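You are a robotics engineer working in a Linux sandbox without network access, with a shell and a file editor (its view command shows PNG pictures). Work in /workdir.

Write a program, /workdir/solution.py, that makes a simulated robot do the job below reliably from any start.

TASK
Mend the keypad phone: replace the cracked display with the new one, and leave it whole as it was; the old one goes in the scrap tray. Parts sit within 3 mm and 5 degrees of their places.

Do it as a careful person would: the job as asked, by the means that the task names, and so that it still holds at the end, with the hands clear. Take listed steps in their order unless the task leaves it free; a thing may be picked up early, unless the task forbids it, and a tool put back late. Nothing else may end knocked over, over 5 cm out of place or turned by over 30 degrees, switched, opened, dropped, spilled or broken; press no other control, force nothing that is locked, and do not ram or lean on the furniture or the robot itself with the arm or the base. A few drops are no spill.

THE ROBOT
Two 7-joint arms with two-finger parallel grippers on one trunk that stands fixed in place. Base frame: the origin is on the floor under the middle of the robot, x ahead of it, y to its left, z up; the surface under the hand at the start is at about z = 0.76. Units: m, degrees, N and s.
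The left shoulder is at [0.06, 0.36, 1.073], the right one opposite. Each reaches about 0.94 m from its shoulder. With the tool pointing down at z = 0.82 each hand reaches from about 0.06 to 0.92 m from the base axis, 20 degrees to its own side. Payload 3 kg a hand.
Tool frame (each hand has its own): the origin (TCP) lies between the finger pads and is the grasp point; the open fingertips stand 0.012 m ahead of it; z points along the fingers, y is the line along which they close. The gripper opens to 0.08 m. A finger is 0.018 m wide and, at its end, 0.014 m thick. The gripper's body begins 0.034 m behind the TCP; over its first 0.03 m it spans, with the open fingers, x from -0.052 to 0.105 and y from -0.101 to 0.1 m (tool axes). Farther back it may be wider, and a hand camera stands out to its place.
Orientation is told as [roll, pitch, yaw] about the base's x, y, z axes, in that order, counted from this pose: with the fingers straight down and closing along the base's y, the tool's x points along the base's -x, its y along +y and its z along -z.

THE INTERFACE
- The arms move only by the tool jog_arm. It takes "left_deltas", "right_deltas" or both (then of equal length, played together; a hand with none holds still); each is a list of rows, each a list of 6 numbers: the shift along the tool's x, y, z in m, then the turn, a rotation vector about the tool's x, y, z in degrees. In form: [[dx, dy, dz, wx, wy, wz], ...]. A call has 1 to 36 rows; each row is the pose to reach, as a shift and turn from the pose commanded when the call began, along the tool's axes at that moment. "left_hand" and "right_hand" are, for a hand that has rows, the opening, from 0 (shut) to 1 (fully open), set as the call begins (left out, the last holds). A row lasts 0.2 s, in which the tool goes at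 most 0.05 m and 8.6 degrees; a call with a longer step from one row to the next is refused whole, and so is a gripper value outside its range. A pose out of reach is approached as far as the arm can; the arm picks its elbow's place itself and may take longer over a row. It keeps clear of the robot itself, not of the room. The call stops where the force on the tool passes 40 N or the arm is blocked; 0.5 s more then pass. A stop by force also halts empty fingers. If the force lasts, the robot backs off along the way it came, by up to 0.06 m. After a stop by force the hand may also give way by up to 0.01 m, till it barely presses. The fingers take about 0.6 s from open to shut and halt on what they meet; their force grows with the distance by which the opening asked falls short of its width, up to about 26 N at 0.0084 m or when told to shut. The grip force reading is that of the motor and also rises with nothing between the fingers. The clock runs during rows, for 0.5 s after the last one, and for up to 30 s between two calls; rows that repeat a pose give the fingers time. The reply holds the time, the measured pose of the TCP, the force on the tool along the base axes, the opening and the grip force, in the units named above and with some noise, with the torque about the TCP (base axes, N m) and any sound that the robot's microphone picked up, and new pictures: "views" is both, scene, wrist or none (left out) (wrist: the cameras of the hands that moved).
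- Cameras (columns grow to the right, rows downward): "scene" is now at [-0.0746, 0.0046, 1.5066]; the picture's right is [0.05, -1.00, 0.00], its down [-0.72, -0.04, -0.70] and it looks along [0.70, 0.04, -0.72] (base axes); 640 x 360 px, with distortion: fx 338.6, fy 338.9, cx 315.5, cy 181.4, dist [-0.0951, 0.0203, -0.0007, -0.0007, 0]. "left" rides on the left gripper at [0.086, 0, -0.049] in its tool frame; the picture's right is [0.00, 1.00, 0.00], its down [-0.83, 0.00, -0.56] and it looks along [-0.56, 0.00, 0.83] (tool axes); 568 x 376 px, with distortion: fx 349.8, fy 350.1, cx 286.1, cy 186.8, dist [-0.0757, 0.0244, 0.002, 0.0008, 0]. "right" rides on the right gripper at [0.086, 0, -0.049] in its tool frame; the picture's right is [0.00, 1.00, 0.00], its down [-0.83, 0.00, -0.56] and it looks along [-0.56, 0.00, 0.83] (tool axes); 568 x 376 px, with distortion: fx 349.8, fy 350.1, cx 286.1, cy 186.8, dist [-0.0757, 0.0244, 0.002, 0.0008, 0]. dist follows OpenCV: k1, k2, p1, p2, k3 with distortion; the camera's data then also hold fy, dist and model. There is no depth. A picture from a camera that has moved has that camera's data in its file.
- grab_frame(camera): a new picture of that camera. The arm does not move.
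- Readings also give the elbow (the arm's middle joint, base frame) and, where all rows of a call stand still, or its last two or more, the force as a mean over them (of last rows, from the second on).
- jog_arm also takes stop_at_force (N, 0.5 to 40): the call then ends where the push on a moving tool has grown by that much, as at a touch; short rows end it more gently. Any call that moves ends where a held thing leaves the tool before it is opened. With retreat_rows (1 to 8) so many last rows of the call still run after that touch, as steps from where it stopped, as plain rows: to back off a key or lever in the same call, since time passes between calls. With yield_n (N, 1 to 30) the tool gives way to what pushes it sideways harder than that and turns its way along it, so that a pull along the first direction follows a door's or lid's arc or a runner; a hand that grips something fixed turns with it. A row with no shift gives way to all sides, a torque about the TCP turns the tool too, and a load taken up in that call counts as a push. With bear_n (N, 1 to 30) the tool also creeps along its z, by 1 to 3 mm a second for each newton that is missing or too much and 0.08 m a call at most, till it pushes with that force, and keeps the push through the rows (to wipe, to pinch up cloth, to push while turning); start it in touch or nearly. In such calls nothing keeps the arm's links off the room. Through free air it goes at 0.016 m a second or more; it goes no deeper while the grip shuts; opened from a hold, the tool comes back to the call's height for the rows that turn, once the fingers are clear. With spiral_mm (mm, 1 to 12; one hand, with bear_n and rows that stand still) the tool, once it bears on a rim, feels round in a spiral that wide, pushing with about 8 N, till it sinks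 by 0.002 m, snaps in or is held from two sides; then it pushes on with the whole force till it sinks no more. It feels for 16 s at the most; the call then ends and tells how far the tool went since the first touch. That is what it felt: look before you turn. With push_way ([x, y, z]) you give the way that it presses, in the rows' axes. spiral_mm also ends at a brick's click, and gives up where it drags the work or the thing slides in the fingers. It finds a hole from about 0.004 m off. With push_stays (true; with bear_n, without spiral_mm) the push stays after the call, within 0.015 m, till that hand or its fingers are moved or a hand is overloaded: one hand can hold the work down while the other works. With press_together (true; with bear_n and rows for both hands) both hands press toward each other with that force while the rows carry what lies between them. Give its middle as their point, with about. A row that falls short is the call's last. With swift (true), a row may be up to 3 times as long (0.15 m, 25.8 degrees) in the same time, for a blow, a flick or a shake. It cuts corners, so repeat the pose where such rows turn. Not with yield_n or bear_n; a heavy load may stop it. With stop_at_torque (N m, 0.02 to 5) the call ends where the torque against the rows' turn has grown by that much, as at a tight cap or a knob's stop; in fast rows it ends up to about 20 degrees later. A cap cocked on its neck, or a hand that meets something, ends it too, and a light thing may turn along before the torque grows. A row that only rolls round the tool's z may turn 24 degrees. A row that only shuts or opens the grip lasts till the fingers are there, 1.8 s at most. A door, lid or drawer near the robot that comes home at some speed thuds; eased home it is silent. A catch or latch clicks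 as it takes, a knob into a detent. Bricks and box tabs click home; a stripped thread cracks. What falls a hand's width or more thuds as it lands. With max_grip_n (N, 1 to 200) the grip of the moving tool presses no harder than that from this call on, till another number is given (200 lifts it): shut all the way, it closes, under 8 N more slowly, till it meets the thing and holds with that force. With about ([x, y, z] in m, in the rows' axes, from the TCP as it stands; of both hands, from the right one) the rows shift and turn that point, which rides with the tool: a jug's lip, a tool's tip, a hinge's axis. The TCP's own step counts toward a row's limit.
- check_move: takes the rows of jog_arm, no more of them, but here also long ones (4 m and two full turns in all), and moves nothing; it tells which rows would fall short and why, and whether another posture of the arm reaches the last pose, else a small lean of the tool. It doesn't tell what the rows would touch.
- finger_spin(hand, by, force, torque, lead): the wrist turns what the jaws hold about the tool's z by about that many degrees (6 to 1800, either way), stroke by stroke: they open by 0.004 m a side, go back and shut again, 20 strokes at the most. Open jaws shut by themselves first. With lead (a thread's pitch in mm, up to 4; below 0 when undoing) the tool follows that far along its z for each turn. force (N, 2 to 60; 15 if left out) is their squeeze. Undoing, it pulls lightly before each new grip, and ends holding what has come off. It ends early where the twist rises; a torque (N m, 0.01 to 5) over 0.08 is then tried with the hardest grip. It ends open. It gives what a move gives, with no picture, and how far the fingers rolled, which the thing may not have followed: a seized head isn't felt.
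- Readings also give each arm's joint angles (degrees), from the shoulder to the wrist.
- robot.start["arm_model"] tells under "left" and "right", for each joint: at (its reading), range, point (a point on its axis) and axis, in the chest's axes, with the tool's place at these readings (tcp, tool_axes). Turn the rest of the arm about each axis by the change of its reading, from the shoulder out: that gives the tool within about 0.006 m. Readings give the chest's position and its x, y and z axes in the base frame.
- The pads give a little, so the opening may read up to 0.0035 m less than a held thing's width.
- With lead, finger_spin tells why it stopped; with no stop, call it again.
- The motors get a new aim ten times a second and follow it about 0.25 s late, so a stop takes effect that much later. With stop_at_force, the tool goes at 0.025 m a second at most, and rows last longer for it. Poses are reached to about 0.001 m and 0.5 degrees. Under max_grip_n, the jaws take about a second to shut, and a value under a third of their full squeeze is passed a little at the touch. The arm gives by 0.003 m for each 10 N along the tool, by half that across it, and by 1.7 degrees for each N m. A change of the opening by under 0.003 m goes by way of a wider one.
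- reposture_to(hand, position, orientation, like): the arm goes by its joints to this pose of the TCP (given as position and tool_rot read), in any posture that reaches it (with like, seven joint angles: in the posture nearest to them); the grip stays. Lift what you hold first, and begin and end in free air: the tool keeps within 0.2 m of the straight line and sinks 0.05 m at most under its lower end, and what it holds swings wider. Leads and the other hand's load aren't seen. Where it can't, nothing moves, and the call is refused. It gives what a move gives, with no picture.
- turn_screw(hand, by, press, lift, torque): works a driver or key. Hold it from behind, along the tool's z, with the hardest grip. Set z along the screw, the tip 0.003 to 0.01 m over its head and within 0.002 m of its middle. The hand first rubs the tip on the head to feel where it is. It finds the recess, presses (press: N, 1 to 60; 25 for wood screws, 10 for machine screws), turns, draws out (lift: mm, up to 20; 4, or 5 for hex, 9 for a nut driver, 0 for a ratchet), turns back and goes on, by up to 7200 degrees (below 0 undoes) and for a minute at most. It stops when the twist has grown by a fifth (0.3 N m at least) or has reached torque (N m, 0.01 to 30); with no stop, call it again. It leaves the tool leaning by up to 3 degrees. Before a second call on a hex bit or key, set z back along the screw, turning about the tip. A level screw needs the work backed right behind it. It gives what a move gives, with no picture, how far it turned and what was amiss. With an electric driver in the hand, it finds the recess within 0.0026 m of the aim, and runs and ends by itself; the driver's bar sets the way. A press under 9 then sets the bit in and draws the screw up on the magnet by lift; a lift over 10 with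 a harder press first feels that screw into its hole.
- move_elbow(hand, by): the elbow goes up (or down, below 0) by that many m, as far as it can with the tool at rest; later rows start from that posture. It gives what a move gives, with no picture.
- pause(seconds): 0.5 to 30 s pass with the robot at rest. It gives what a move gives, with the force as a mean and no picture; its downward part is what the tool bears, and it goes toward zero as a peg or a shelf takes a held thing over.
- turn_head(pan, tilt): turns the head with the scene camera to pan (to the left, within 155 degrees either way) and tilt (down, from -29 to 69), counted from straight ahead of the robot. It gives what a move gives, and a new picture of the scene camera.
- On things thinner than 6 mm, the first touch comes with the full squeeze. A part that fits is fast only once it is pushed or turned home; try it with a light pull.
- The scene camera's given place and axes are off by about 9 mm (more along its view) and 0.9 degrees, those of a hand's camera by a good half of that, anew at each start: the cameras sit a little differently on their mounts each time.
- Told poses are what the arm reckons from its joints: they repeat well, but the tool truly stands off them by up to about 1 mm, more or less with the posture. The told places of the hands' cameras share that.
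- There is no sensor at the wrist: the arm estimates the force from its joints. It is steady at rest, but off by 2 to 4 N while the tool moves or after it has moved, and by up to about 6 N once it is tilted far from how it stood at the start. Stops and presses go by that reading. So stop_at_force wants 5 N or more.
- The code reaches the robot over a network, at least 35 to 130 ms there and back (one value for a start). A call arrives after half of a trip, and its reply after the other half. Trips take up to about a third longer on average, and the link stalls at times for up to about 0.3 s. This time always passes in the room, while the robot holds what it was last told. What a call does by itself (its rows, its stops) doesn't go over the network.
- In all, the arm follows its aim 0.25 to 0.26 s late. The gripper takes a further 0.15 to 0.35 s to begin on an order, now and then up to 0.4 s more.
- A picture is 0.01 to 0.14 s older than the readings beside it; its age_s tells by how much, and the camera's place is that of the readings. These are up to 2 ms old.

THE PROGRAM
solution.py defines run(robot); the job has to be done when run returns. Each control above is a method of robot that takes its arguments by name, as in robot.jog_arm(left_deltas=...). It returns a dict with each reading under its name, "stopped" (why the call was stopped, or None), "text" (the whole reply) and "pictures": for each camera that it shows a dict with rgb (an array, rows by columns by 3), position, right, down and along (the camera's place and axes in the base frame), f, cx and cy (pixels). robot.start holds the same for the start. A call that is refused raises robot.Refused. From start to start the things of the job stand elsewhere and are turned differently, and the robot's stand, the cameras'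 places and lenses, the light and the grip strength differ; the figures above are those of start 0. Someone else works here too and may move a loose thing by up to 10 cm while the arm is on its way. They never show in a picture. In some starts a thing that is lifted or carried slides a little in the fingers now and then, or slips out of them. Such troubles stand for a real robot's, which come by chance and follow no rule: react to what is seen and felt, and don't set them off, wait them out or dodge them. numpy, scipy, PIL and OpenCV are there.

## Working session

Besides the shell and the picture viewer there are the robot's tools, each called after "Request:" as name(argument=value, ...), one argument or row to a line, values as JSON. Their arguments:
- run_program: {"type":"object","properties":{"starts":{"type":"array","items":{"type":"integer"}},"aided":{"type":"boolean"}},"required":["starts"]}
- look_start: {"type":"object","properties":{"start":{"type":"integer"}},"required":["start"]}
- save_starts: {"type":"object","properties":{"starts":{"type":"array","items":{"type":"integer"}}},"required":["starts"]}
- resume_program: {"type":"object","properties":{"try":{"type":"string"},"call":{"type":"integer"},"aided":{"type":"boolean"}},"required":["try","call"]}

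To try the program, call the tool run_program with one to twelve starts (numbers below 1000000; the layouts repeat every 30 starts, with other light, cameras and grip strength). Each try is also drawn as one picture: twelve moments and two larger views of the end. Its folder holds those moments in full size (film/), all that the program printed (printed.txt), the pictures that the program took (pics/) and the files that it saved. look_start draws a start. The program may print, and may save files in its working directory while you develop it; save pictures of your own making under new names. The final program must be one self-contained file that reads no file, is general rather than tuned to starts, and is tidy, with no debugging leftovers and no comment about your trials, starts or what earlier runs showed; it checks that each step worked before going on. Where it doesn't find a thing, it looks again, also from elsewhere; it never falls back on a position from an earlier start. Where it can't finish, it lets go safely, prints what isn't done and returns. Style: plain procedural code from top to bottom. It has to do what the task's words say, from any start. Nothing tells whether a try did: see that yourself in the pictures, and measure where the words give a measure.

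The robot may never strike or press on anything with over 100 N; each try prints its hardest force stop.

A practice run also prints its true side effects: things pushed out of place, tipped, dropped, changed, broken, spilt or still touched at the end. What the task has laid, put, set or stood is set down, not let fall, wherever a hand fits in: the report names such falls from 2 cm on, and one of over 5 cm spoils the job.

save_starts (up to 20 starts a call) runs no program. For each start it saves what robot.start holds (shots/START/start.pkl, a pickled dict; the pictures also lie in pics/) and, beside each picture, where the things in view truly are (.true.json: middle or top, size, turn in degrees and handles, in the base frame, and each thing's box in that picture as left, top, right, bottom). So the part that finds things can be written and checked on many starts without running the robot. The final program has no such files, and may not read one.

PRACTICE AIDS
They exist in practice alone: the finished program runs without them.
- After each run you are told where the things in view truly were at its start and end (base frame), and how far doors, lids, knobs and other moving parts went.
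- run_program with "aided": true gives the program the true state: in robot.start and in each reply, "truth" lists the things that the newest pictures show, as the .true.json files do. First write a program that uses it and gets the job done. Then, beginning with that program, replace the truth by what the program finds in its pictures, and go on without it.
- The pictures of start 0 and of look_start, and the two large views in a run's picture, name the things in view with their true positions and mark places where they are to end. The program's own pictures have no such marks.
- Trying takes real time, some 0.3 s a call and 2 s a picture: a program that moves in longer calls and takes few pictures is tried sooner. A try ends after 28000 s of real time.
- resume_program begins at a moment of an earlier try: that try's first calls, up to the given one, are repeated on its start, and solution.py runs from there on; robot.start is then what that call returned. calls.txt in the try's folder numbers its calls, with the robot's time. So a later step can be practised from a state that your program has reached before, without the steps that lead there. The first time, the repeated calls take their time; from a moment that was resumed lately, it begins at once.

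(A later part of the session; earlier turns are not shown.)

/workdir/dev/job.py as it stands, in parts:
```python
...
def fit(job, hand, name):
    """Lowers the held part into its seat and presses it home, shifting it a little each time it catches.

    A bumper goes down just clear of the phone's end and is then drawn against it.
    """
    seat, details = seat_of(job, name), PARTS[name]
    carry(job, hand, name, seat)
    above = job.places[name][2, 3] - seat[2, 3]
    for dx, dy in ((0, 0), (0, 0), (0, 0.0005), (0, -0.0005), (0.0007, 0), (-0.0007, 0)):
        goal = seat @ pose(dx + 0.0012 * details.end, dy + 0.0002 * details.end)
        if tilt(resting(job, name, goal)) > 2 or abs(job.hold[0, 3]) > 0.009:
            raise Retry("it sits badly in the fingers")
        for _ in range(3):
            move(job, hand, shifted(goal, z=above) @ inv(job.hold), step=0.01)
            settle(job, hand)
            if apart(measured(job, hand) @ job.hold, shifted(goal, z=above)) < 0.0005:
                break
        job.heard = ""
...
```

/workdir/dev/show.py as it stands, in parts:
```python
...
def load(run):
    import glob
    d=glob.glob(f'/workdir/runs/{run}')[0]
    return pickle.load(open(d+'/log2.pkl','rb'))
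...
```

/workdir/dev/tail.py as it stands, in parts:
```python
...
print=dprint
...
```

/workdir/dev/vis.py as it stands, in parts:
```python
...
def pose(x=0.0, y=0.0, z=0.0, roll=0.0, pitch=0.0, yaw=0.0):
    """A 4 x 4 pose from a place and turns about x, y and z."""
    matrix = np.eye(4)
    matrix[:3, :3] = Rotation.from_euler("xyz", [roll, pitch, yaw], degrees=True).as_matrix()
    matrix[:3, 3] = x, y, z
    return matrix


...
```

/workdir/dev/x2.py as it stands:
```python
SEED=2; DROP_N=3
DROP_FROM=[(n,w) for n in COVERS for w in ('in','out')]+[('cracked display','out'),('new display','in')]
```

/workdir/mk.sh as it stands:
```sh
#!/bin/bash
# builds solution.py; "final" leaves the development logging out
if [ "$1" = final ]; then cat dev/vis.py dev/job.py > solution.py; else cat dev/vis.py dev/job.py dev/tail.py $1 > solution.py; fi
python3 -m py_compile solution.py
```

```bash
cd /workdir; cat dev/t13.py; cd dev; python3 t13.py | tail -40; grep -E "^(27[5-9]|28[0-9]|29[0-9]|30[0-5]) " ../runs/022_start41/moves.txt | cut -c1-190; python3 - <<'E'
import pickle
print(pickle.load(open('/workdir/runs/022_start41/log2.pkl','rb'))['ends'])
E
```

```text
import sys,glob,os,re,ast
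sys.argv=['x']
from show import *
rows=[]
for d in sorted(glob.glob('/workdir/runs/02*')):
    if not os.path.exists(d+'/log2.pkl'): continue
    P=pickle.load(open(d+'/log2.pkl','rb'))
    if len(P.get('ends') or {})<2: continue
    job=SimpleNamespace(ends=P['ends'])
    mv={}
    for l in open(d+'/moves.txt'):
        m=re.match(r'(\d+) t\S+ (\S*) (\w+) (\[.*?\]) (\[.*?\]) F(\[.*?\]) gap (\S+)',l)
        if m: mv[int(m[1])]=(m[2],pose(*ast.literal_eval(m[4]),*ast.literal_eval(m[5]))@DOWN,ast.literal_eval(m[6]),float(m[7]),l)
    tr=open(d+'/trace.txt').read().splitlines()
    first={}; hold={}; name=None
    ev=[]
    for l in tr:
        m=re.match(r'\[(\d+) .*?\] +(.*)',l)
        if m: ev.append((int(m[1]),m[2]))
    for k,(n,s) in enumerate(ev):
        m=re.match(r'held (\w+ ?\w*) (\[.*?\])',s)
        if m:
            nm=m[1].strip(); v=ast.literal_eval(m[2]); hold[nm]=DOWN@pose(*np.array(v[:3])/1000,*v[3:])
            if nm not in first:
                c=[i for i in range(n,0,-1) if i in mv and ('shut_on' in mv[i][0] or 'grasp/set_fingers' in mv[i][0])]
                if c: first[nm]=mv[c[0]][1]
        m=re.match(r'lower (\w+ ?\w*) (\S+)$',s)
        if m and n in mv and 'fit' in mv[n][0]:
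            nm=m[1].strip(); h=float(m[2])
            seat=seat_of(job,nm); H=hold[nm]
            pre=mv[n-1][1]; post=mv[n][1]
            vis0=change(seat,pre@H); vis1=change(seat,post@H)
            H0=H.copy(); H0[1,3]=0
            f=first.get(nm if nm!='new display' else 'cracked display')
            t1=(inv(seat)@post@H0)[1,3]-(inv(seat)@f@H0)[1,3] if f is not None else np.nan
            fy=(inv(seat)@f@H0)[1,3] if f is not None else np.nan
            rows.append((os.path.basename(d),n,nm,h,vis0[:2]*1000,vis1[:2]*1000,vis1[3:],t1*1000,fy*1000,H[1,3]*1000,'pop' in mv[n][4]))
pickle.dump(rows,open('fits.pkl','wb'))
for nm in PARTS:
    R=[r for r in rows if r[2]==nm]
    if not R: continue
    ok=[r for r in R if r[3]<4]; bad=[r for r in R if r[3]>=4]
    A=np.array([[*r[4],*r[5],r[7],r[8],r[9]] for r in ok])
    print(nm,len(ok),len(bad),'\n  cols: pre x,y  post x,y  y-vs-first-grip  first-grip-y  hold y\n  mean',np.nanmean(A,0),'\n  sd  ',np.nanstd(A,0),'\n  min ',np.nanmin(A,0),'\n  max ',np.nanmax(A,0))
    for r in bad: print('   ',r[0],r[1],r[3],r[4],r[5],r[6],round(r[7],2),round(r[8],2),round(r[9],2),r[10])
    022_start52 266 14.5 [-1.47  0.67] [-1.47  0.67] [-0.    0.3  -0.01] 1.14 -0.37 -0.1 False
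    022_start52 272 14.3 [-0.92 -0.95] [-0.62 -1.25] [-0.4 -0.2 -0. ] -0.78 -0.37 -0.1 False
    022_start52 282 14.5 [0.   0.02] [-0.9  -0.18] [ 0.4   0.41 -0.11] 0.29 -0.37 -0.1 False
    022_start58 254 14.3 [-1.58 -0.3 ] [-1.58 -0.47] [ 0.1  -0.1   0.16] -0.62 -0.05 0.2 False
torch bumper 23 6 
  cols: pre x,y  post x,y  y-vs-first-grip  first-grip-y  hold y
  mean [ 1.13  0.23  0.35  0.03  0.03 -0.03  0.03] 
  sd   [0.23 0.26 0.36 0.16 0.22 0.11 0.12] 
  min  [ 0.65 -0.4  -0.13 -0.31 -0.36 -0.31 -0.2 ] 
  max  [1.52 0.61 1.48 0.43 0.58 0.22 0.2 ]
    020_start35 230 4.3 [1.2  0.43] [1.2  0.53] [-0.1   0.   -0.03] 0.31 0.22 0.0 False
    022_start108 257 5.5 [ 1.78 -0.17] [1.18 0.33] [-0.   -0.2   0.08] 0.49 -0.16 0.0 False
    022_start41 253 14.4 [ 1.72 -0.38] [1.26 0.42] [ 0.2  -0.   -0.17] 0.37 0.15 -0.1 False
    022_start51 245 14.7 [1.24 0.72] [1.34 0.62] [0.3  0.   0.08] 0.51 0.01 0.1 False
    022_start51 255 14.5 [1.52 0.64] [1.52 0.44] [-0.2   0.4   0.28] 0.33 0.01 0.1 False
    022_start51 265 14.6 [1.34 1.32] [1.04 1.32] [ 0.4   0.   -0.12] 1.21 0.01 0.1 False
front shell 22 0 
  cols: pre x,y  post x,y  y-vs-first-grip  first-grip-y  hold y
  mean [-0.07 -0.07 -0.   -0.02  0.   -0.01 -0.01] 
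  sd   [0.25 0.33 0.18 0.16 0.16 0.15 0.03] 
  min  [-0.57 -0.83 -0.27 -0.34 -0.31 -0.28 -0.1 ] 
  max  [0.66 0.4  0.4  0.21 0.25 0.31 0.  ]
keypad 31 0 
  cols: pre x,y  post x,y  y-vs-first-grip  first-grip-y  hold y
  mean [-0.07  0.06  0.17  0.01 -0.06 -0.    0.07] 
  sd   [0.44 0.33 0.36 0.27 0.32 0.24 0.09] 
  min  [-1.08 -0.83 -0.55 -0.55 -0.69 -0.48 -0.2 ] 
  max  [1.32 0.77 1.22 0.62 0.58 0.61 0.2 ]
bezel 25 0 
  cols: pre x,y  post x,y  y-vs-first-grip  first-grip-y  hold y
  mean [ 0.03  0.03  0.27  0.07  0.06 -0.06  0.06] 
  sd   [0.31 0.28 0.28 0.25 0.38 0.29 0.05] 
  min  [-0.81 -0.4  -0.27 -0.34 -1.1  -0.51  0.  ] 
  max  [0.5  0.59 0.73 0.58 0.62 0.66 0.1 ]
new display 22 0 
  cols: pre x,y  post x,y  y-vs-first-grip  first-grip-y  hold y
  mean [-0.02  0.09  0.22  0.04  0.12 -0.07 -0.  ] 
  sd   [0.3  0.31 0.3  0.24 0.39 0.35 0.04] 
  min  [-0.98 -0.69 -0.36 -0.42 -0.38 -0.73 -0.1 ] 
  max  [0.44 0.59 0.78 0.56 0.77 0.59 0.1 ]
275 t396.1 bring/bring/fit/carry/see_held left [0.6789, 0.0947, 0.8252] [0.0, -0.1, -0.2] F[0.1, 0.2, -1.2] gap 0.0586  
276 t396.9 bring/bring/fit left [0.6778, 0.0947, 0.8251] [0.0, -0.1, 0.3] F[0.4, 0.4, -1.0] gap 0.0586  
277 t397.9 bring/bring/fit left [0.6778, 0.0947, 0.8252] [0.0, -0.1, 0.3] F[0.5, 0.5, -1.0] gap 0.0586  
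278 t399.8 bring/bring/fit/lower left [0.6775, 0.0944, 0.8173] [0.0, -0.1, 0.2] F[0.4, 0.2, -0.3] gap 0.0586 TOUCH 
279 t400.8 bring/bring/fit/see_held left [0.6775, 0.0944, 0.8173] [0.0, -0.1, 0.2] F[0.3, 0.5, -0.2] gap 0.0586  
280 t401.8 bring/bring/fit left [0.677, 0.0944, 0.8246] [0.0, 0.0, 0.3] F[0.3, 0.3, -1.7] gap 0.0586  
281 t402.8 bring/bring/fit/see_held left [0.6772, 0.0943, 0.8248] [0.0, -0.1, 0.3] F[0.2, 0.3, -1.7] gap 0.0586  
282 t403.6 bring/bring/fit left [0.6773, 0.0942, 0.825] [0.5, 0.0, 0.2] F[-0.2, -0.2, -2.0] gap 0.0586  
283 t404.6 bring/bring/fit left [0.6773, 0.094, 0.825] [0.5, 0.0, 0.3] F[0.0, -0.1, -1.9] gap 0.0586  
284 t406.6 bring/bring/fit/lower left [0.6777, 0.0938, 0.8173] [0.5, 0.0, 0.3] F[-0.5, -1.7, -0.7] gap 0.0586 TOUCH 
285 t407.5 bring/bring/fit/see_held left [0.6777, 0.0938, 0.8173] [0.5, 0.0, 0.3] F[-0.5, -1.8, -0.5] gap 0.0586  
286 t408.6 bring/bring/fit left [0.6774, 0.0943, 0.8245] [0.5, 0.0, 0.3] F[1.0, -1.5, -2.3] gap 0.0586  
287 t409.5 bring/bring/fit/see_held left [0.6775, 0.0942, 0.8247] [0.5, 0.0, 0.3] F[0.9, -1.4, -2.2] gap 0.0586  
288 t410.3 bring/bring/fit left [0.6771, 0.0953, 0.8246] [0.0, -0.1, 0.3] F[1.2, -1.1, -1.3] gap 0.0586  
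289 t411.3 bring/bring/fit left [0.6773, 0.0954, 0.8247] [0.0, -0.1, 0.3] F[1.2, -0.9, -1.2] gap 0.0586  
290 t412.1 bring/bring/fit left [0.6773, 0.0954, 0.8247] [0.0, -0.1, 0.3] F[1.3, -0.7, -1.1] gap 0.0586  
291 t413.0 bring/bring/fit left [0.6773, 0.0954, 0.8247] [0.0, -0.1, 0.3] F[1.2, -0.7, -1.2] gap 0.0586  
292 t413.8 bring/bring/fit left [0.6776, 0.0942, 0.8259] [0.5, 0.0, 0.2] F[1.1, -0.2, -1.7] gap 0.0586  
293 t414.7 bring/bring/fit left [0.6774, 0.0942, 0.8257] [0.5, 0.0, 0.3] F[1.0, -0.4, -1.6] gap 0.0586  
294 t416.7 bring/bring/fit/lower left [0.6779, 0.0941, 0.8173] [0.5, 0.0, 0.3] F[0.2, -0.8, -0.2] gap 0.0586 TOUCH 
295 t417.6 bring/bring/fit/see_held left [0.6779, 0.0941, 0.8173] [0.5, 0.0, 0.3] F[0.2, -0.8, -0.2] gap 0.0586  
296 t418.6 bring/bring/fit left [0.6779, 0.0943, 0.8248] [0.5, 0.0, 0.3] F[0.6, -0.8, -1.7] gap 0.0586  
297 t419.6 bring/bring/fit/see_held left [0.6779, 0.0944, 0.8247] [0.5, 0.0, 0.3] F[0.6, -0.9, -1.8] gap 0.0586  
298 t420.4 bring/bring/fit left [0.6777, 0.0944, 0.8254] [0.0, -0.1, 0.3] F[0.8, -0.8, -1.3] gap 0.0586  
299 t421.4 bring/bring/fit left [0.6778, 0.0944, 0.8253] [0.0, -0.1, 0.3] F[0.7, -0.8, -1.7] gap 0.0586  
300 t422.1 bring/bring/fit left [0.6778, 0.0944, 0.8253] [0.0, -0.1, 0.3] F[0.6, -0.8, -1.7] gap 0.0586  
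301 t423.1 bring/bring/fit left [0.6778, 0.0944, 0.8253] [0.0, -0.1, 0.3] F[0.6, -0.8, -1.6] gap 0.0586  
302 t423.9 bring/bring/fit left [0.6777, 0.0944, 0.825] [0.3, -0.1, 0.0] F[0.3, -0.2, -1.1] gap 0.0586  
303 t424.8 bring/bring/fit left [0.6776, 0.0941, 0.8249] [0.3, 0.0, 0.0] F[0.5, -0.4, -1.5] gap 0.0586  
304 t426.8 bring/bring/fit/lower left [0.6778, 0.0937, 0.8173] [0.3, 0.0, -0.1] F[1.0, -0.5, 0.0] gap 0.0586 TOUCH 
305 t427.7 bring/bring/fit/see_held left [0.6778, 0.0937, 0.8173] [0.3, 0.0, -0.1] F[1.1, -0.5, 0.1] gap 0.0586  
{'plain bumper': array([0.6781658 , 0.09472472, 0.78488956]), 'torch bumper': array([0.80111591, 0.09488297, 0.78499818])}
```

```bash
cd /workdir/dev; sed -i "s#runs/02\*#runs/0[12]*#" t13.py; python3 t13.py > /tmp/t13.txt 2>&1; tail -3 /tmp/t13.txt; python3 - <<'E'
import pickle,numpy as np
import matplotlib
E
python3 - <<'E'
import pickle,numpy as np,cv2
rows=pickle.load(open('/workdir/dev/fits.pkl','rb'))
ims=[]
for nm,end in(('plain bumper',-1),('torch bumper',1)):
    im=np.full((600,600,3),255,np.uint8)
    P=lambda x,y:(int(300+(x*end-1)*120),int(300-y*150))
    for g in np.arange(-1,3.1,.5): cv2.line(im,P(g*end,-2),P(g*end,2),(220,220,220)); cv2.putText(im,f'{g}',(P(g*end,0)[0],590),0,.4,(0,0,0))
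    for g in np.arange(-2,2.1,.5): cv2.line(im,P(-2*end,g),P(4*end,g),(220,220,220)); cv2.putText(im,f'{g}',(2,P(0,g)[1]),0,.4,(0,0,0))
    for r in rows:
        if r[2]!=nm or int(r[0][:3])<14: continue
        if r[3]<4: cv2.circle(im,P(*r[4]),4,(0,160,0),1)
        else:
            c=(0,0,255) if r[3]>10 else (255,0,0)
            cv2.circle(im,P(*r[5]),4,c,-1); cv2.line(im,P(*r[4]),P(*r[5]),c)
    cv2.putText(im,nm,(30,20),0,.6,(0,0,0)); ims.append(im)
cv2.imwrite('/workdir/m1.png',np.hstack(ims))
E
```

```text
  sd   [0.29 0.27 0.31 0.22 0.38 0.34 0.05] 
  min  [-0.98 -0.69 -0.36 -0.44 -0.78 -0.73 -0.1 ] 
  max  [0.71 0.59 0.78 0.56 0.77 0.59 0.2 ]Traceback (most recent call last):
  File "<stdin>", line 2, in <module>
ModuleNotFoundError: No module named 'matplotlib'
```

View /workdir/m1.png

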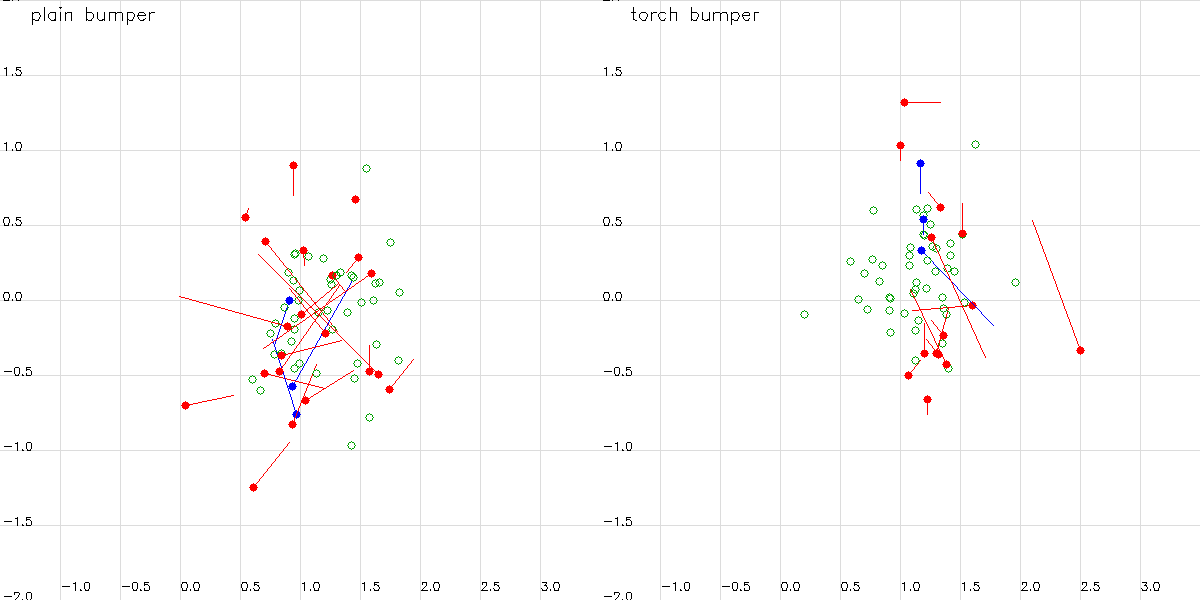

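```bash
cd /workdir; python3 - <<'E'
s=open('dev/job.py').read()
s=s.replace("goal = seat @ pose(dx + 0.0012 * details.end, dy + 0.0002 * details.end)","goal = seat @ pose(dx + 0.0012 * details.end, dy)")
open('dev/job.py','w').write(s)
E
cp dev/job.py dev/job_v5a.py; sed -i 's/SEED=2/SEED=3/' dev/x2.py; cat dev/drop.py dev/x2.py > dev/x3.py; ./mk.sh dev/x3.py
```

```text
(no output)
```

Request:
run_program(
  starts=[60,61,62,63,64,65,66,67,68,69],
  aided=true,
)

```text
start 60: the program ran to its end; ended at 587 s after 394 calls; force stops 0; side effects: none; picture: runs/023_start60/film.png
truly, at the start (base frame, m): new display middle [0.592, 0.028, 0.776], turned -123.0 degrees; steel bezel middle [0.712, 0.145, 0.794], turned -90.0 degrees; keypad middle [0.66, 0.145, 0.796], turned -90.0 degrees; phone chassis middle [0.69, 0.145, 0.786], turned -90.0 degrees; front shell middle [0.69, 0.145, 0.794], turned -90.0 degrees; torch bumper middle [0.751, 0.145, 0.795], turned -90.0 degrees; plain bumper middle [0.628, 0.145, 0.794], turned -90.0 degrees; cracked display middle [0.716, 0.145, 0.793], turned -90.0 degrees; scrap top [0.578, -0.143, 0.764], turned -77.0 degrees; scrap tray middle [0.578, -0.143, 0.77], turned -77.0 degrees; display rest middle [0.592, 0.028, 0.766], turned -123.0 degrees; charging plug middle [0.673, -0.23, 0.763], turned -90.0 degrees; charging cable middle [0.641, -0.313, 0.763]; phone with a flat battery middle [0.8, -0.16, 0.764], turned 90.0 degrees; spare battery middle [0.815, -0.09, 0.763], turned -90.0 degrees; spare battery middle [0.815, -0.025, 0.763], turned -90.0 degrees
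truly, at the end (base frame, m): new display middle [0.716, 0.145, 0.793], turned -90.0 degrees; keypad middle [0.66, 0.145, 0.796], turned -90.0 degrees; front shell middle [0.69, 0.145, 0.794], turned -90.0 degrees; torch bumper middle [0.751, 0.145, 0.795], turned -90.0 degrees; plain bumper middle [0.628, 0.145, 0.794], turned -90.0 degrees; cracked display middle [0.58, -0.142, 0.766], turned -76.0 degrees; scrap top [0.578, -0.143, 0.764], turned -77.0 degrees; charging cable middle [0.641, -0.313, 0.763]; leaflet middle [0.74, 0.555, 0.862], turned -79.0 degrees; charging plug middle [0.673, -0.23, 0.763], turned -90.0 degrees; bench charger middle [0.74, -0.46, 0.777], turned -90.0 degrees; scrap tray middle [0.578, -0.143, 0.77], turned -77.0 degrees
cpu 34 t 587.4 OK ['keypad: it slipped out of the fingers', 'new display: it slipped out of the fingers', 'new display: the fingers got no hold of it', 'keypad: it slipped out of the fingers', 'plain bumper: it slipped out of the fingers']

start 61: the program ran to its end; ended at 697 s after 428 calls; force stops 0; side effects: none; picture: runs/023_start61/film.png
truly, at the start (base frame, m): new display middle [0.71, -0.017, 0.776], turned -76.0 degrees; steel bezel middle [0.812, 0.095, 0.794], turned -90.0 degrees; keypad middle [0.76, 0.095, 0.796], turned -90.0 degrees; phone chassis middle [0.79, 0.095, 0.786], turned -90.0 degrees; front shell middle [0.79, 0.095, 0.794], turned -90.0 degrees; torch bumper middle [0.851, 0.095, 0.795], turned -90.0 degrees; plain bumper middle [0.728, 0.095, 0.794], turned -90.0 degrees; cracked display middle [0.816, 0.095, 0.793], turned -90.0 degrees; scrap top [0.727, -0.184, 0.764], turned -81.0 degrees; scrap tray middle [0.727, -0.184, 0.77], turned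 -81.0 degrees; charging cable middle [0.741, -0.363, 0.763]; charging plug middle [0.773, -0.28, 0.763], turned -90.0 degrees; leaflet middle [0.831, 0.402, 0.862], turned -85.0 degrees; display rest middle [0.71, -0.017, 0.766], turned -76.0 degrees; phone with a flat battery middle [0.9, -0.21, 0.764], turned 90.0 degrees; bench charger middle [0.84, -0.51, 0.777], turned -90.0 degrees
truly, at the end (base frame, m): new display middle [0.816, 0.095, 0.793], turned -90.0 degrees; steel bezel middle [0.812, 0.095, 0.794], turned -90.0 degrees; keypad middle [0.76, 0.095, 0.796], turned -90.0 degrees; front shell middle [0.79, 0.095, 0.794], turned -90.0 degrees; torch bumper middle [0.851, 0.095, 0.795], turned -90.0 degrees; plain bumper middle [0.728, 0.095, 0.794], turned -90.0 degrees; cracked display middle [0.728, -0.184, 0.766], turned -81.0 degrees; scrap top [0.727, -0.184, 0.764], turned -81.0 degrees; charging cable middle [0.741, -0.363, 0.763]; leaflet middle [0.831, 0.402, 0.862], turned -85.0 degrees; charging plug middle [0.773, -0.28, 0.763], turned -90.0 degrees; scrap tray middle [0.727, -0.184, 0.77], turned -81.0 degrees
cpu 52 t 697.1 OK ['plain bumper: it slipped out of the fingers', 'bezel: it slipped out of the fingers', 'bezel: it slipped out of the fingers', 'bezel: the fingers got no hold of it', 'bezel: it slipped out of the fingers']

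start 62: the program ran to its end; ended at 519 s after 361 calls; force stops 0; side effects: none; picture: runs/023_start62/film.png
truly, at the start (base frame, m): new display middle [0.664, 0.05, 0.776], turned -73.0 degrees; steel bezel middle [0.762, 0.145, 0.794], turned -90.0 degrees; keypad middle [0.71, 0.145, 0.796], turned -90.0 degrees; phone chassis middle [0.74, 0.145, 0.786], turned -90.0 degrees; front shell middle [0.74, 0.145, 0.794], turned -90.0 degrees; torch bumper middle [0.801, 0.145, 0.795], turned -90.0 degrees; plain bumper middle [0.678, 0.145, 0.794], turned -90.0 degrees; cracked display middle [0.766, 0.145, 0.793], turned -90.0 degrees; scrap top [0.626, -0.134, 0.764], turned -86.0 degrees; scrap tray middle [0.626, -0.134, 0.77], turned -86.0 degrees; leaflet middle [0.783, 0.556, 0.862], turned -86.0 degrees; charging plug middle [0.723, -0.23, 0.763], turned -90.0 degrees; charging cable middle [0.691, -0.313, 0.763]; display rest middle [0.664, 0.05, 0.766], turned -73.0 degrees; phone with a flat battery middle [0.85, -0.16, 0.764], turned 90.0 degrees
truly, at the end (base frame, m): new display middle [0.766, 0.145, 0.793], turned -90.0 degrees; steel bezel middle [0.762, 0.145, 0.794], turned -90.0 degrees; keypad middle [0.71, 0.145, 0.796], turned -90.0 degrees; front shell middle [0.74, 0.145, 0.794], turned -90.0 degrees; torch bumper middle [0.801, 0.145, 0.795], turned -90.0 degrees; plain bumper middle [0.678, 0.145, 0.794], turned -90.0 degrees; cracked display middle [0.628, -0.134, 0.766], turned -86.0 degrees; scrap top [0.626, -0.134, 0.764], turned -86.0 degrees; charging cable middle [0.691, -0.313, 0.763]; scrap tray middle [0.626, -0.134, 0.77], turned -86.0 degrees; leaflet middle [0.783, 0.556, 0.862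], turned -86.0 degrees; charging plug middle [0.723, -0.23, 0.763], turned -90.0 degrees; bench charger middle [0.79, -0.46, 0.777], turned -90.0 degrees
cpu 26 t 519.4 OK ['bezel: it slipped out of the fingers', 'front shell: it slipped out of the fingers', 'torch bumper: it slipped out of the fingers']

start 63: the program ran to its end; ended at 479 s after 339 calls; force stops 0; side effects: none; picture: runs/023_start63/film.png
truly, at the start (base frame, m): new display middle [0.758, -0.023, 0.776], turned -70.0 degrees; steel bezel middle [0.762, 0.095, 0.794], turned -90.0 degrees; keypad middle [0.71, 0.095, 0.796], turned -90.0 degrees; phone chassis middle [0.74, 0.095, 0.786], turned -90.0 degrees; front shell middle [0.74, 0.095, 0.794], turned -90.0 degrees; torch bumper middle [0.801, 0.095, 0.795], turned -90.0 degrees; plain bumper middle [0.678, 0.095, 0.794], turned -90.0 degrees; cracked display middle [0.766, 0.095, 0.793], turned -90.0 degrees; scrap top [0.61, -0.044, 0.764], turned -92.0 degrees; scrap tray middle [0.61, -0.044, 0.77], turned -92.0 degrees; charging plug middle [0.723, -0.28, 0.763], turned -90.0 degrees; display rest middle [0.758, -0.023, 0.766], turned -70.0 degrees; leaflet middle [0.799, 0.399, 0.862], turned -97.0 degrees; charging cable middle [0.691, -0.363, 0.763]; phone with a flat battery middle [0.85, -0.21, 0.764], turned 90.0 degrees; spare battery middle [0.865, -0.14, 0.763], turned -90.0 degrees
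truly, at the end (base frame, m): new display middle [0.766, 0.095, 0.793], turned -91.0 degrees; steel bezel middle [0.762, 0.094, 0.794], turned -90.0 degrees; keypad middle [0.71, 0.095, 0.796], turned -90.0 degrees; front shell middle [0.74, 0.095, 0.794], turned -90.0 degrees; torch bumper middle [0.801, 0.095, 0.795], turned -90.0 degrees; plain bumper middle [0.678, 0.095, 0.794], turned -90.0 degrees; cracked display middle [0.611, -0.044, 0.766], turned -92.0 degrees; scrap top [0.61, -0.044, 0.764], turned -92.0 degrees; charging cable middle [0.691, -0.363, 0.763]; leaflet middle [0.799, 0.399, 0.862], turned -97.0 degrees; charging plug middle [0.723, -0.28, 0.763], turned -90.0 degrees; bench charger middle [0.79, -0.51, 0.777], turned -90.0 degrees
cpu 23 t 479.3 OK ['front shell: it slipped out of the fingers', 'keypad: it slipped out of the fingers', 'bezel: it slipped out of the fingers']

start 64: the program ran to its end; ended at 560 s after 357 calls; force stops 0; side effects: none; picture: runs/023_start64/film.png
truly, at the start (base frame, m): new display middle [0.724, 0.112, 0.776], turned -88.0 degrees; steel bezel middle [0.812, 0.195, 0.794], turned -90.0 degrees; keypad middle [0.76, 0.195, 0.796], turned -90.0 degrees; phone chassis middle [0.79, 0.195, 0.786], turned -90.0 degrees; front shell middle [0.79, 0.195, 0.794], turned -90.0 degrees; torch bumper middle [0.851, 0.195, 0.795], turned -90.0 degrees; plain bumper middle [0.728, 0.195, 0.794], turned -90.0 degrees; cracked display middle [0.816, 0.195, 0.793], turned -90.0 degrees; scrap top [0.713, -0.074, 0.764], turned -93.0 degrees; scrap tray middle [0.713, -0.074, 0.77], turned -93.0 degrees; display rest middle [0.724, 0.112, 0.766], turned -88.0 degrees
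truly, at the end (base frame, m): new display middle [0.816, 0.195, 0.793], turned -90.0 degrees; steel bezel middle [0.812, 0.195, 0.794], turned -90.0 degrees; keypad middle [0.759, 0.195, 0.796], turned -91.0 degrees; front shell middle [0.79, 0.195, 0.794], turned -90.0 degrees; torch bumper middle [0.851, 0.195, 0.795], turned -90.0 degrees; plain bumper middle [0.728, 0.195, 0.794], turned -90.0 degrees; cracked display middle [0.715, -0.075, 0.766], turned -93.0 degrees; scrap top [0.713, -0.075, 0.764], turned -93.0 degrees; charging cable middle [0.741, -0.263, 0.763]; leaflet middle [0.832, 0.509, 0.862], turned -76.0 degrees
cpu 62 t 559.5 OK ['cracked display: it slipped out of the fingers', 'front shell: it slipped out of the fingers', 'torch bumper: it slipped out of the fingers']

start 65: the program ran to its end; ended at 611 s after 419 calls; force stops 0; side effects: none; picture: runs/023_start65/film.png
truly, at the start (base frame, m): new display middle [0.658, -0.004, 0.776], turned -128.0 degrees; steel bezel middle [0.762, 0.095, 0.794], turned -90.0 degrees; keypad middle [0.71, 0.095, 0.796], turned -90.0 degrees; phone chassis middle [0.74, 0.095, 0.786], turned -90.0 degrees; front shell middle [0.74, 0.095, 0.794], turned -90.0 degrees; torch bumper middle [0.801, 0.095, 0.795], turned -90.0 degrees; plain bumper middle [0.678, 0.095, 0.794], turned -90.0 degrees; cracked display middle [0.766, 0.095, 0.793], turned -90.0 degrees; scrap top [0.599, -0.141, 0.764], turned -79.0 degrees; scrap tray middle [0.599, -0.141, 0.77], turned -79.0 degrees; charging plug middle [0.723, -0.28, 0.763], turned -90.0 degrees; display rest middle [0.658, -0.004, 0.766], turned -128.0 degrees; charging cable middle [0.691, -0.363, 0.763]; phone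 with a flat battery middle [0.85, -0.21, 0.764], turned 90.0 degrees; spare battery middle [0.865, -0.14, 0.763], turned -90.0 degrees; spare battery middle [0.865, -0.075, 0.763], turned -90.0 degrees
truly, at the end (base frame, m): new display middle [0.766, 0.095, 0.793], turned -90.0 degrees; steel bezel middle [0.762, 0.095, 0.794], turned -90.0 degrees; keypad middle [0.71, 0.095, 0.796], turned -90.0 degrees; front shell middle [0.74, 0.095, 0.794], turned -90.0 degrees; torch bumper middle [0.801, 0.095, 0.795], turned -90.0 degrees; plain bumper middle [0.678, 0.095, 0.794], turned -90.0 degrees; cracked display middle [0.601, -0.141, 0.766], turned -79.0 degrees; scrap top [0.599, -0.141, 0.764], turned -79.0 degrees; charging cable middle [0.691, -0.363, 0.763]; scrap tray middle [0.599, -0.141, 0.77], turned -79.0 degrees; charging plug middle [0.723, -0.28, 0.763], turned -90.0 degrees; leaflet middle [0.786, 0.505, 0.862], turned -90.0 degrees; bench charger middle [0.79, -0.51, 0.777], turned -90.0 degrees
cpu 33 t 611.4 OK ['front shell: it slipped out of the fingers', 'cracked display: it slipped out of the fingers', 'cracked display: the fingers got no hold of it', 'front shell: it slipped out of the fingers', 'plain bumper: it slipped out of the fingers']

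start 66: the program ran to its end; ended at 681 s after 436 calls; force stops 0; side effects: none; picture: runs/023_start66/film.png
truly, at the start (base frame, m): new display middle [0.666, -0.082, 0.776], turned -84.0 degrees; steel bezel middle [0.712, 0.045, 0.794], turned -90.0 degrees; keypad middle [0.66, 0.045, 0.796], turned -90.0 degrees; phone chassis middle [0.69, 0.045, 0.786], turned -90.0 degrees; front shell middle [0.69, 0.045, 0.794], turned -90.0 degrees; torch bumper middle [0.751, 0.045, 0.795], turned -90.0 degrees; plain bumper middle [0.628, 0.045, 0.794], turned -90.0 degrees; cracked display middle [0.716, 0.045, 0.793], turned -90.0 degrees; scrap top [0.639, -0.195, 0.764], turned -94.0 degrees; leaflet middle [0.732, 0.445, 0.862], turned -81.0 degrees; scrap tray middle [0.639, -0.195, 0.77], turned -94.0 degrees; charging plug middle [0.673, -0.33, 0.763], turned -90.0 degrees; phone with a flat battery middle [0.8, -0.26, 0.764], turned 90.0 degrees; charging cable middle [0.641, -0.413, 0.763]; display rest middle [0.666, -0.082, 0.766], turned -84.0 degrees; spare battery middle [0.815, -0.19, 0.763], turned -90.0 degrees
truly, at the end (base frame, m): new display middle [0.716, 0.044, 0.793], turned -90.0 degrees; steel bezel middle [0.712, 0.044, 0.794], turned -90.0 degrees; keypad middle [0.66, 0.045, 0.796], turned -90.0 degrees; front shell middle [0.69, 0.045, 0.794], turned -90.0 degrees; torch bumper middle [0.751, 0.045, 0.795], turned -90.0 degrees; plain bumper middle [0.628, 0.045, 0.794], turned -90.0 degrees; cracked display middle [0.64, -0.196, 0.766], turned -94.0 degrees; scrap top [0.639, -0.195, 0.764], turned -94.0 degrees; charging cable middle [0.641, -0.413, 0.763]; leaflet middle [0.732, 0.445,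 0.862], turned -81.0 degrees; charging plug middle [0.673, -0.33, 0.763], turned -90.0 degrees; scrap tray middle [0.639, -0.195, 0.77], turned -94.0 degrees; bench charger middle [0.74, -0.56, 0.777], turned -90.0 degrees
cpu 47 t 680.9 OK ['plain bumper: it slipped out of the fingers', 'bezel: it slipped out of the fingers', 'front shell: it slipped out of the fingers', 'plain bumper: it was not where it had been']

start 67: the program ran to its end; ended at 593 s after 395 calls; force stops 1, the hardest at 40 N; side effects: none; picture: runs/023_start67/film.png
truly, at the start (base frame, m): new display middle [0.66, 0.091, 0.776], turned -81.0 degrees; steel bezel middle [0.762, 0.195, 0.794], turned -90.0 degrees; keypad middle [0.71, 0.195, 0.796], turned -90.0 degrees; phone chassis middle [0.74, 0.195, 0.786], turned -90.0 degrees; front shell middle [0.74, 0.195, 0.794], turned -90.0 degrees; torch bumper middle [0.801, 0.195, 0.795], turned -90.0 degrees; plain bumper middle [0.678, 0.195, 0.794], turned -90.0 degrees; cracked display middle [0.766, 0.195, 0.793], turned -90.0 degrees; scrap top [0.675, -0.071, 0.764], turned -69.0 degrees; scrap tray middle [0.675, -0.071, 0.77], turned -69.0 degrees; charging plug middle [0.723, -0.18, 0.763], turned -90.0 degrees; charging cable middle [0.691, -0.263, 0.763]; phone with a flat battery middle [0.85, -0.11, 0.764], turned 90.0 degrees; display rest middle [0.66, 0.091, 0.766], turned -81.0 degrees; spare battery middle [0.865, -0.04, 0.763], turned -90.0 degrees; spare battery middle [0.865, 0.025, 0.763], turned -90.0 degrees
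truly, at the end (base frame, m): new display middle [0.766, 0.195, 0.793], turned -90.0 degrees; steel bezel middle [0.762, 0.194, 0.794], turned -90.0 degrees; keypad middle [0.709, 0.195, 0.796], turned -90.0 degrees; front shell middle [0.74, 0.195, 0.794], turned -90.0 degrees; torch bumper middle [0.801, 0.195, 0.795], turned -90.0 degrees; plain bumper middle [0.678, 0.195, 0.794], turned -90.0 degrees; cracked display middle [0.675, -0.071, 0.766], turned -68.0 degrees; scrap top [0.675, -0.071, 0.764], turned -69.0 degrees; charging cable middle [0.691, -0.263, 0.763]; leaflet middle [0.782, 0.573, 0.862], turned -80.0 degrees; bench charger middle [0.79, -0.41, 0.777], turned -90.0 degrees; charging plug middle [0.723, -0.18, 0.763], turned -90.0 degrees
cpu 41 t 592.9 OK ['torch bumper: it slipped out of the fingers', 'torch bumper: it was not where it had been', 'cracked display: it slipped out of the fingers', 'cracked display: the fingers got no hold of it', 'bezel: it slipped out of the fingers', 'bezel: it was not where it had been']

start 68: the program ran to its end; ended at 534 s after 354 calls; force stops 1, the hardest at 40 N; side effects: none; picture: runs/023_start68/film.png
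truly, at the start (base frame, m): new display middle [0.802, 0.109, 0.776], turned -90.0 degrees; steel bezel middle [0.812, 0.245, 0.794], turned -90.0 degrees; keypad middle [0.76, 0.245, 0.796], turned -90.0 degrees; phone chassis middle [0.79, 0.245, 0.786], turned -90.0 degrees; front shell middle [0.79, 0.245, 0.794], turned -90.0 degrees; torch bumper middle [0.851, 0.245, 0.795], turned -90.0 degrees; plain bumper middle [0.728, 0.245, 0.794], turned -90.0 degrees; cracked display middle [0.816, 0.245, 0.793], turned -90.0 degrees; scrap top [0.627, 0.111, 0.764], turned -99.0 degrees; scrap tray middle [0.627, 0.111, 0.77], turned -99.0 degrees; charging cable middle [0.741, -0.213, 0.763]; charging plug middle [0.773, -0.13, 0.763], turned -90.0 degrees
truly, at the end (base frame, m): new display middle [0.816, 0.245, 0.793], turned -90.0 degrees; steel bezel middle [0.812, 0.245, 0.794], turned -90.0 degrees; keypad middle [0.76, 0.244, 0.796], turned -90.0 degrees; front shell middle [0.79, 0.245, 0.794], turned -90.0 degrees; torch bumper middle [0.851, 0.245, 0.795], turned -90.0 degrees; plain bumper middle [0.728, 0.245, 0.794], turned -90.0 degrees; cracked display middle [0.628, 0.111, 0.766], turned -99.0 degrees; scrap top [0.627, 0.111, 0.764], turned -99.0 degrees; scrap tray middle [0.627, 0.111, 0.77], turned -99.0 degrees; charging cable middle [0.741, -0.213, 0.763]
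cpu 35 t 534.1 OK ['torch bumper: it slipped out of the fingers', 'bezel: it slipped out of the fingers', 'plain bumper: it slipped out of the fingers']

start 69: the program ran to its end; ended at 726 s after 461 calls; force stops 0; side effects: none; picture: runs/023_start69/film.png
truly, at the start (base frame, m): new display middle [0.786, -0.008, 0.776], turned -89.0 degrees; steel bezel middle [0.812, 0.145, 0.794], turned -90.0 degrees; keypad middle [0.76, 0.145, 0.796], turned -90.0 degrees; phone chassis middle [0.79, 0.145, 0.786], turned -90.0 degrees; front shell middle [0.79, 0.145, 0.794], turned -90.0 degrees; torch bumper middle [0.851, 0.145, 0.795], turned -90.0 degrees; plain bumper middle [0.728, 0.145, 0.794], turned -90.0 degrees; cracked display middle [0.816, 0.145, 0.793], turned -90.0 degrees; scrap top [0.718, -0.133, 0.764], turned -68.0 degrees; scrap tray middle [0.718, -0.133, 0.77], turned -68.0 degrees; charging plug middle [0.773, -0.23, 0.763], turned -90.0 degrees; charging cable middle [0.741, -0.313, 0.763]; leaflet middle [0.835, 0.569, 0.862], turned -91.0 degrees; display rest middle [0.786, -0.008, 0.766], turned -89.0 degrees; phone with a flat battery middle [0.9, -0.16, 0.764], turned 90.0 degrees; spare battery middle [0.915, 0.04, 0.763], turned -90.0 degrees
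truly, at the end (base frame, m): new display middle [0.816, 0.145, 0.793], turned -90.0 degrees; steel bezel middle [0.812, 0.145, 0.794], turned -89.0 degrees; keypad middle [0.76, 0.145, 0.796], turned -90.0 degrees; front shell middle [0.79, 0.145, 0.794], turned -90.0 degrees; torch bumper middle [0.851, 0.145, 0.795], turned -90.0 degrees; plain bumper middle [0.728, 0.145, 0.794], turned -90.0 degrees; cracked display middle [0.719, -0.133, 0.766], turned -68.0 degrees; scrap top [0.719, -0.133, 0.764], turned -68.0 degrees; charging cable middle [0.741, -0.313, 0.763]; charging plug middle [0.773, -0.23, 0.763], turned -90.0 degrees
cpu 37 t 725.8 OK ['plain bumper: it slipped out of the fingers', 'cracked display: it slipped out of the fingers', 'torch bumper: it slipped out of the fingers', 'plain bumper: it caught, and a catch let go', 'front shell: it has left its seat']
```

```bash
cd /workdir; cmp dev/job.py dev/job_v5a.py && echo "job.py intact"; tail -2 solution.py | cut -c1-100; for s in 67 68; do echo "## $s"; grep -n -B7 -A7 -E "passed|force on|blocked" runs/023_start$s/trace.txt | cut -c1-215; done
```

```text
job.py intact
SEED=3; DROP_N=3
DROP_FROM=[(n,w) for n in COVERS for w in ('in','out')]+[('cracked display','out'),('new display','i
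## 67
90-[155 t249.9 p51] ===== cracked display tray
91-[157 t252.9 p52]   near cracked display [754.3, 129.8, 764.3, 1.1, 9.2, -3.1] (0.96, [0.96, 0.96, 0.96]) TRUE [755.0, 130.0, 760.0] yaw -3.0 tilt 9
92-[157 t252.9 p52]   grip along -16
93-[160 t256.4 p53]   near cracked display [754.5, 129.8, 764.3, 0.9, 9.2, -3.0] (0.92, [0.92, 0.92]) TRUE [755.0, 130.0, 760.0] yaw -3.0 tilt 9
94-[160 t256.4 p53]   grip along -16
95-[164 t261.3 p54]   near cracked display [754.3, 129.7, 764.4, 1.1, 9.2, -3.2] (0.95, [0.95, 0.95]) TRUE [755.0, 130.0, 760.0] yaw -3.0 tilt 9
96-[164 t261.3 p54]   slide cracked display [-16.0, -58.0, 0.0] from [13.9, -65.2, 3.1, 1.1, 9.2, -3.2]
97:[168 t270.8 p54]    * pick/make_room/drag stopped in row 13 (left hand): the force on the tool passed its limit at 40 N (the reading []
98-[171 t275.8 p55]   anywhere cracked display [750.6, 115.3, 759.2, 3.9, 3.2, -0.5] (0.9, [0.9, 0.44, 0.43]) TRUE [751.0, 115.0, 760.0] yaw -1.0 tilt 5
99-[173 t279.4 p56]   near cracked display [750.9, 114.9, 761.0, 4.3, 1.0, -0.8] (0.95, [0.95, 0.95]) TRUE [751.0, 115.0, 760.0] yaw -1.0 tilt 5
100-[173 t279.4 p56] cracked display: the fingers got no hold of it
101-[173 t279.4 p56] ===== cracked display tray
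102-[175 t282.2 p57]   near cracked display [750.7, 114.9, 762.2, 5.0, 1.2, -0.7] (0.96, [0.96, 0.96]) TRUE [751.0, 115.0, 760.0] yaw -1.0 tilt 5
103-[175 t282.2 p57]   grip along 8
104-[178 t285.8 p58]   near cracked display [750.8, 115.0, 762.3, 4.9, 0.9, -0.6] (0.9, [0.9, 0.9]) TRUE [751.0, 115.0, 760.0] yaw -1.0 tilt 5
## 68
67-[127 t208.2 p40]   near front shell [635.4, 489.1, 760.8, -0.0, 0.0, -0.1] (0.88, [0.88, 0.88, 0.88]) TRUE [636.0, 489.0, 760.0] yaw 0.0 tilt 0
68-[127 t208.2 p40]   spot [-0.155, 0.245] 1102
69-[127 t208.2 p40] done: front shell to its spot
70-[127 t208.2 p40]   spot [-0.16, 0.16] 1102
71-[127 t208.2 p40] ===== keypad spot
72-[129 t212.7 p41]   near keypad [760.5, 244.5, 790.1, 0.0, -0.0, 0.3] (0.75, [0.75, 0.74]) TRUE [760.0, 245.0, 791.0] yaw 0.0 tilt 0
73-[132 t215.8 p42]   near keypad [760.1, 244.4, 790.4, -0.0, -0.0, -0.1] (0.78, [0.78, 0.78, 0.45]) TRUE [760.0, 245.0, 791.0] yaw 0.0 tilt 0
74:[134 t218.4 p42]    * grasp/shut_on/set_fingers stopped in row 1 (left hand): the force on the tool passed its limit at 40 N (the readings []
75-[137 t221.4 p43]   held keypad [-0.7, 0.1, -13.7, -0.5, -0.0, 0.0] [0.8] at [759.9, 244.7, 805.2, -0.5, -0.1, -0.2] TRUE [760.0, 245.0, 805.0] yaw 0.0 tilt 0
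76-[137 t221.4 p43]   spot [-0.16, 0.16] 1102
77-[139 t225.7 p44]   held keypad [-1.0, 0.1, -13.5, -0.5, -0.0, 0.2] [0.85] at [630.6, 404.1, 774.9, 0.0, -0.1, 0.4] TRUE [631.0, 404.0, 774.0] yaw 0.0 tilt 0
78-[140 t228.4 p44]   lower keypad -0.3
79-[143 t231.9 p45]   near keypad [632.2, 406.4, 759.9, -0.0, -0.0, 0.0] (0.8, [0.8, 0.8, 0.54]) TRUE [632.0, 407.0, 760.0] yaw 0.0 tilt 0
80-[143 t231.9 p45]   spot [-0.16, 0.16] 1102
81-[143 t231.9 p45] done: keypad to its spot
```

```bash
cd /workdir; grep -B14 -A12 "a catch let go" runs/023_start69/trace.txt | cut -c1-190
```

```text
[313 t491.0 p93]   held torch bumper [-0.6, 0.2, -17.8, 0.6, 6.3, -0.6] [0.96] at [851.1, 144.2, 785.3, 0.0, 0.3, 0.1] TRUE [851.0, 145.0, 785.0] yaw 0.0 tilt 0
[316 t494.9 p94]   near torch bumper [850.8, 144.4, 785.4, -0.0, -0.0, 0.4] (0.85, [0.85, 0.85]) TRUE [851.0, 145.0, 785.0] yaw 0.0 tilt 0
[316 t494.9 p94]   seated? torch bumper True [-0.2, 0.1, 0.0, -0.0, -0.0, 0.3]
[316 t494.9 p94] done: torch bumper to its seat
[316 t494.9 p94] ===== plain bumper seat
[318 t500.2 p95]   near plain bumper [596.4, 484.2, 760.3, 0.0, -0.0, 0.1] (0.98, [0.98, 0.98, 0.98]) TRUE [596.0, 485.0, 760.0] yaw 0.0 tilt 0
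[321 t503.7 p96]   near plain bumper [596.0, 484.3, 760.4, 0.0, -0.0, 0.1] (0.98, [0.98, 0.98]) TRUE [596.0, 485.0, 760.0] yaw 0.0 tilt 0
[326 t510.0 p97]   held plain bumper [0.3, -0.0, -17.0, -0.2, -0.0, 0.6] [0.98] at [596.4, 484.5, 775.4, -0.2, -0.0, 0.5] TRUE [596.0, 485.0, 775.0] yaw 0.0 tilt 1
[328 t515.6 p98]   held plain bumper [0.3, -0.1, -17.1, -0.4, -0.0, 0.3] [0.97] at [728.9, 144.4, 807.5, -0.2, -0.3, -0.2] TRUE [729.0, 145.0, 807.0] yaw 0.0 tilt 1
[335 t524.2 p98]   lower plain bumper 3.9
[336 t525.6 p98]    * bring/bring/fit  ['heard: snap']
[337 t526.5 p98]    * bring/bring/fit  ['heard: pop']
[338 t527.5 p99]   held plain bumper [0.3, -0.1, -17.1, -0.6, -0.0, 0.2] [0.97] at [728.0, 144.1, 788.4, -0.2, 0.1, 0.1] TRUE [728.0, 145.0, 788.0] yaw 0.0 tilt 0
[340 t530.1 p100]   held plain bumper [0.3, -0.0, -17.1, -0.6, -0.0, 0.1] [0.97] at [728.0, 144.5, 807.5, -0.2, 0.1, 0.0] TRUE [728.0, 145.0, 807.0] yaw 0.0 tilt 0
[340 t530.1 p100] plain bumper: it caught, and a catch let go
[340 t530.1 p100]   spot [-0.195, 0.34] 338
[342 t535.7 p101]   held plain bumper [0.3, -0.0, -17.1, -0.5, -0.0, 0.2] [0.98] at [596.8, 484.4, 776.3, -0.1, 0.1, 0.1] TRUE [596.0, 485.0, 776.0] yaw 0.0 tilt 0
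[343 t538.5 p101]   lower plain bumper -1.4
[346 t542.2 p102]   near plain bumper [596.5, 484.4, 760.5, 0.0, -0.0, -0.6] (0.98, [0.98, 0.98, 0.97]) TRUE [596.0, 485.0, 760.0] yaw 0.0 tilt 0
[346 t542.2 p102] done: plain bumper to its bench
[348 t547.0 p103]   near front shell [789.5, 144.2, 790.0, 0.0, 0.0, -0.0] (0.68, [0.68, 0.49, 0.21]) TRUE [790.0, 145.0, 789.0] yaw 0.0 tilt 0
[348 t547.0 p103] front shell: it has left its seat
[348 t547.0 p103] ===== torch bumper bench
[350 t549.8 p104]   near torch bumper [850.8, 144.1, 785.5, -0.0, -0.0, 0.4] (0.86, [0.86, 0.86]) TRUE [851.0, 145.0, 785.0] yaw 0.0 tilt 0
[353 t553.0 p105]   near torch bumper [851.1, 144.0, 785.2, -0.0, 0.0, 0.7] (0.97, [0.97, 0.97]) TRUE [851.0, 145.0, 785.0] yaw 0.0 tilt 0
[356 t557.5 p105]    * bring/bring/pick  ['heard: pop']
[358 t559.6 p106]   held torch bumper [-0.5, 0.1, -18.5, -0.2, 6.2, -0.4] [0.94] at [851.4, 144.2, 807.1, -0.0, 0.0, 0.4] TRUE [851.0, 145.0, 807.0] yaw 0.0 tilt 0
```

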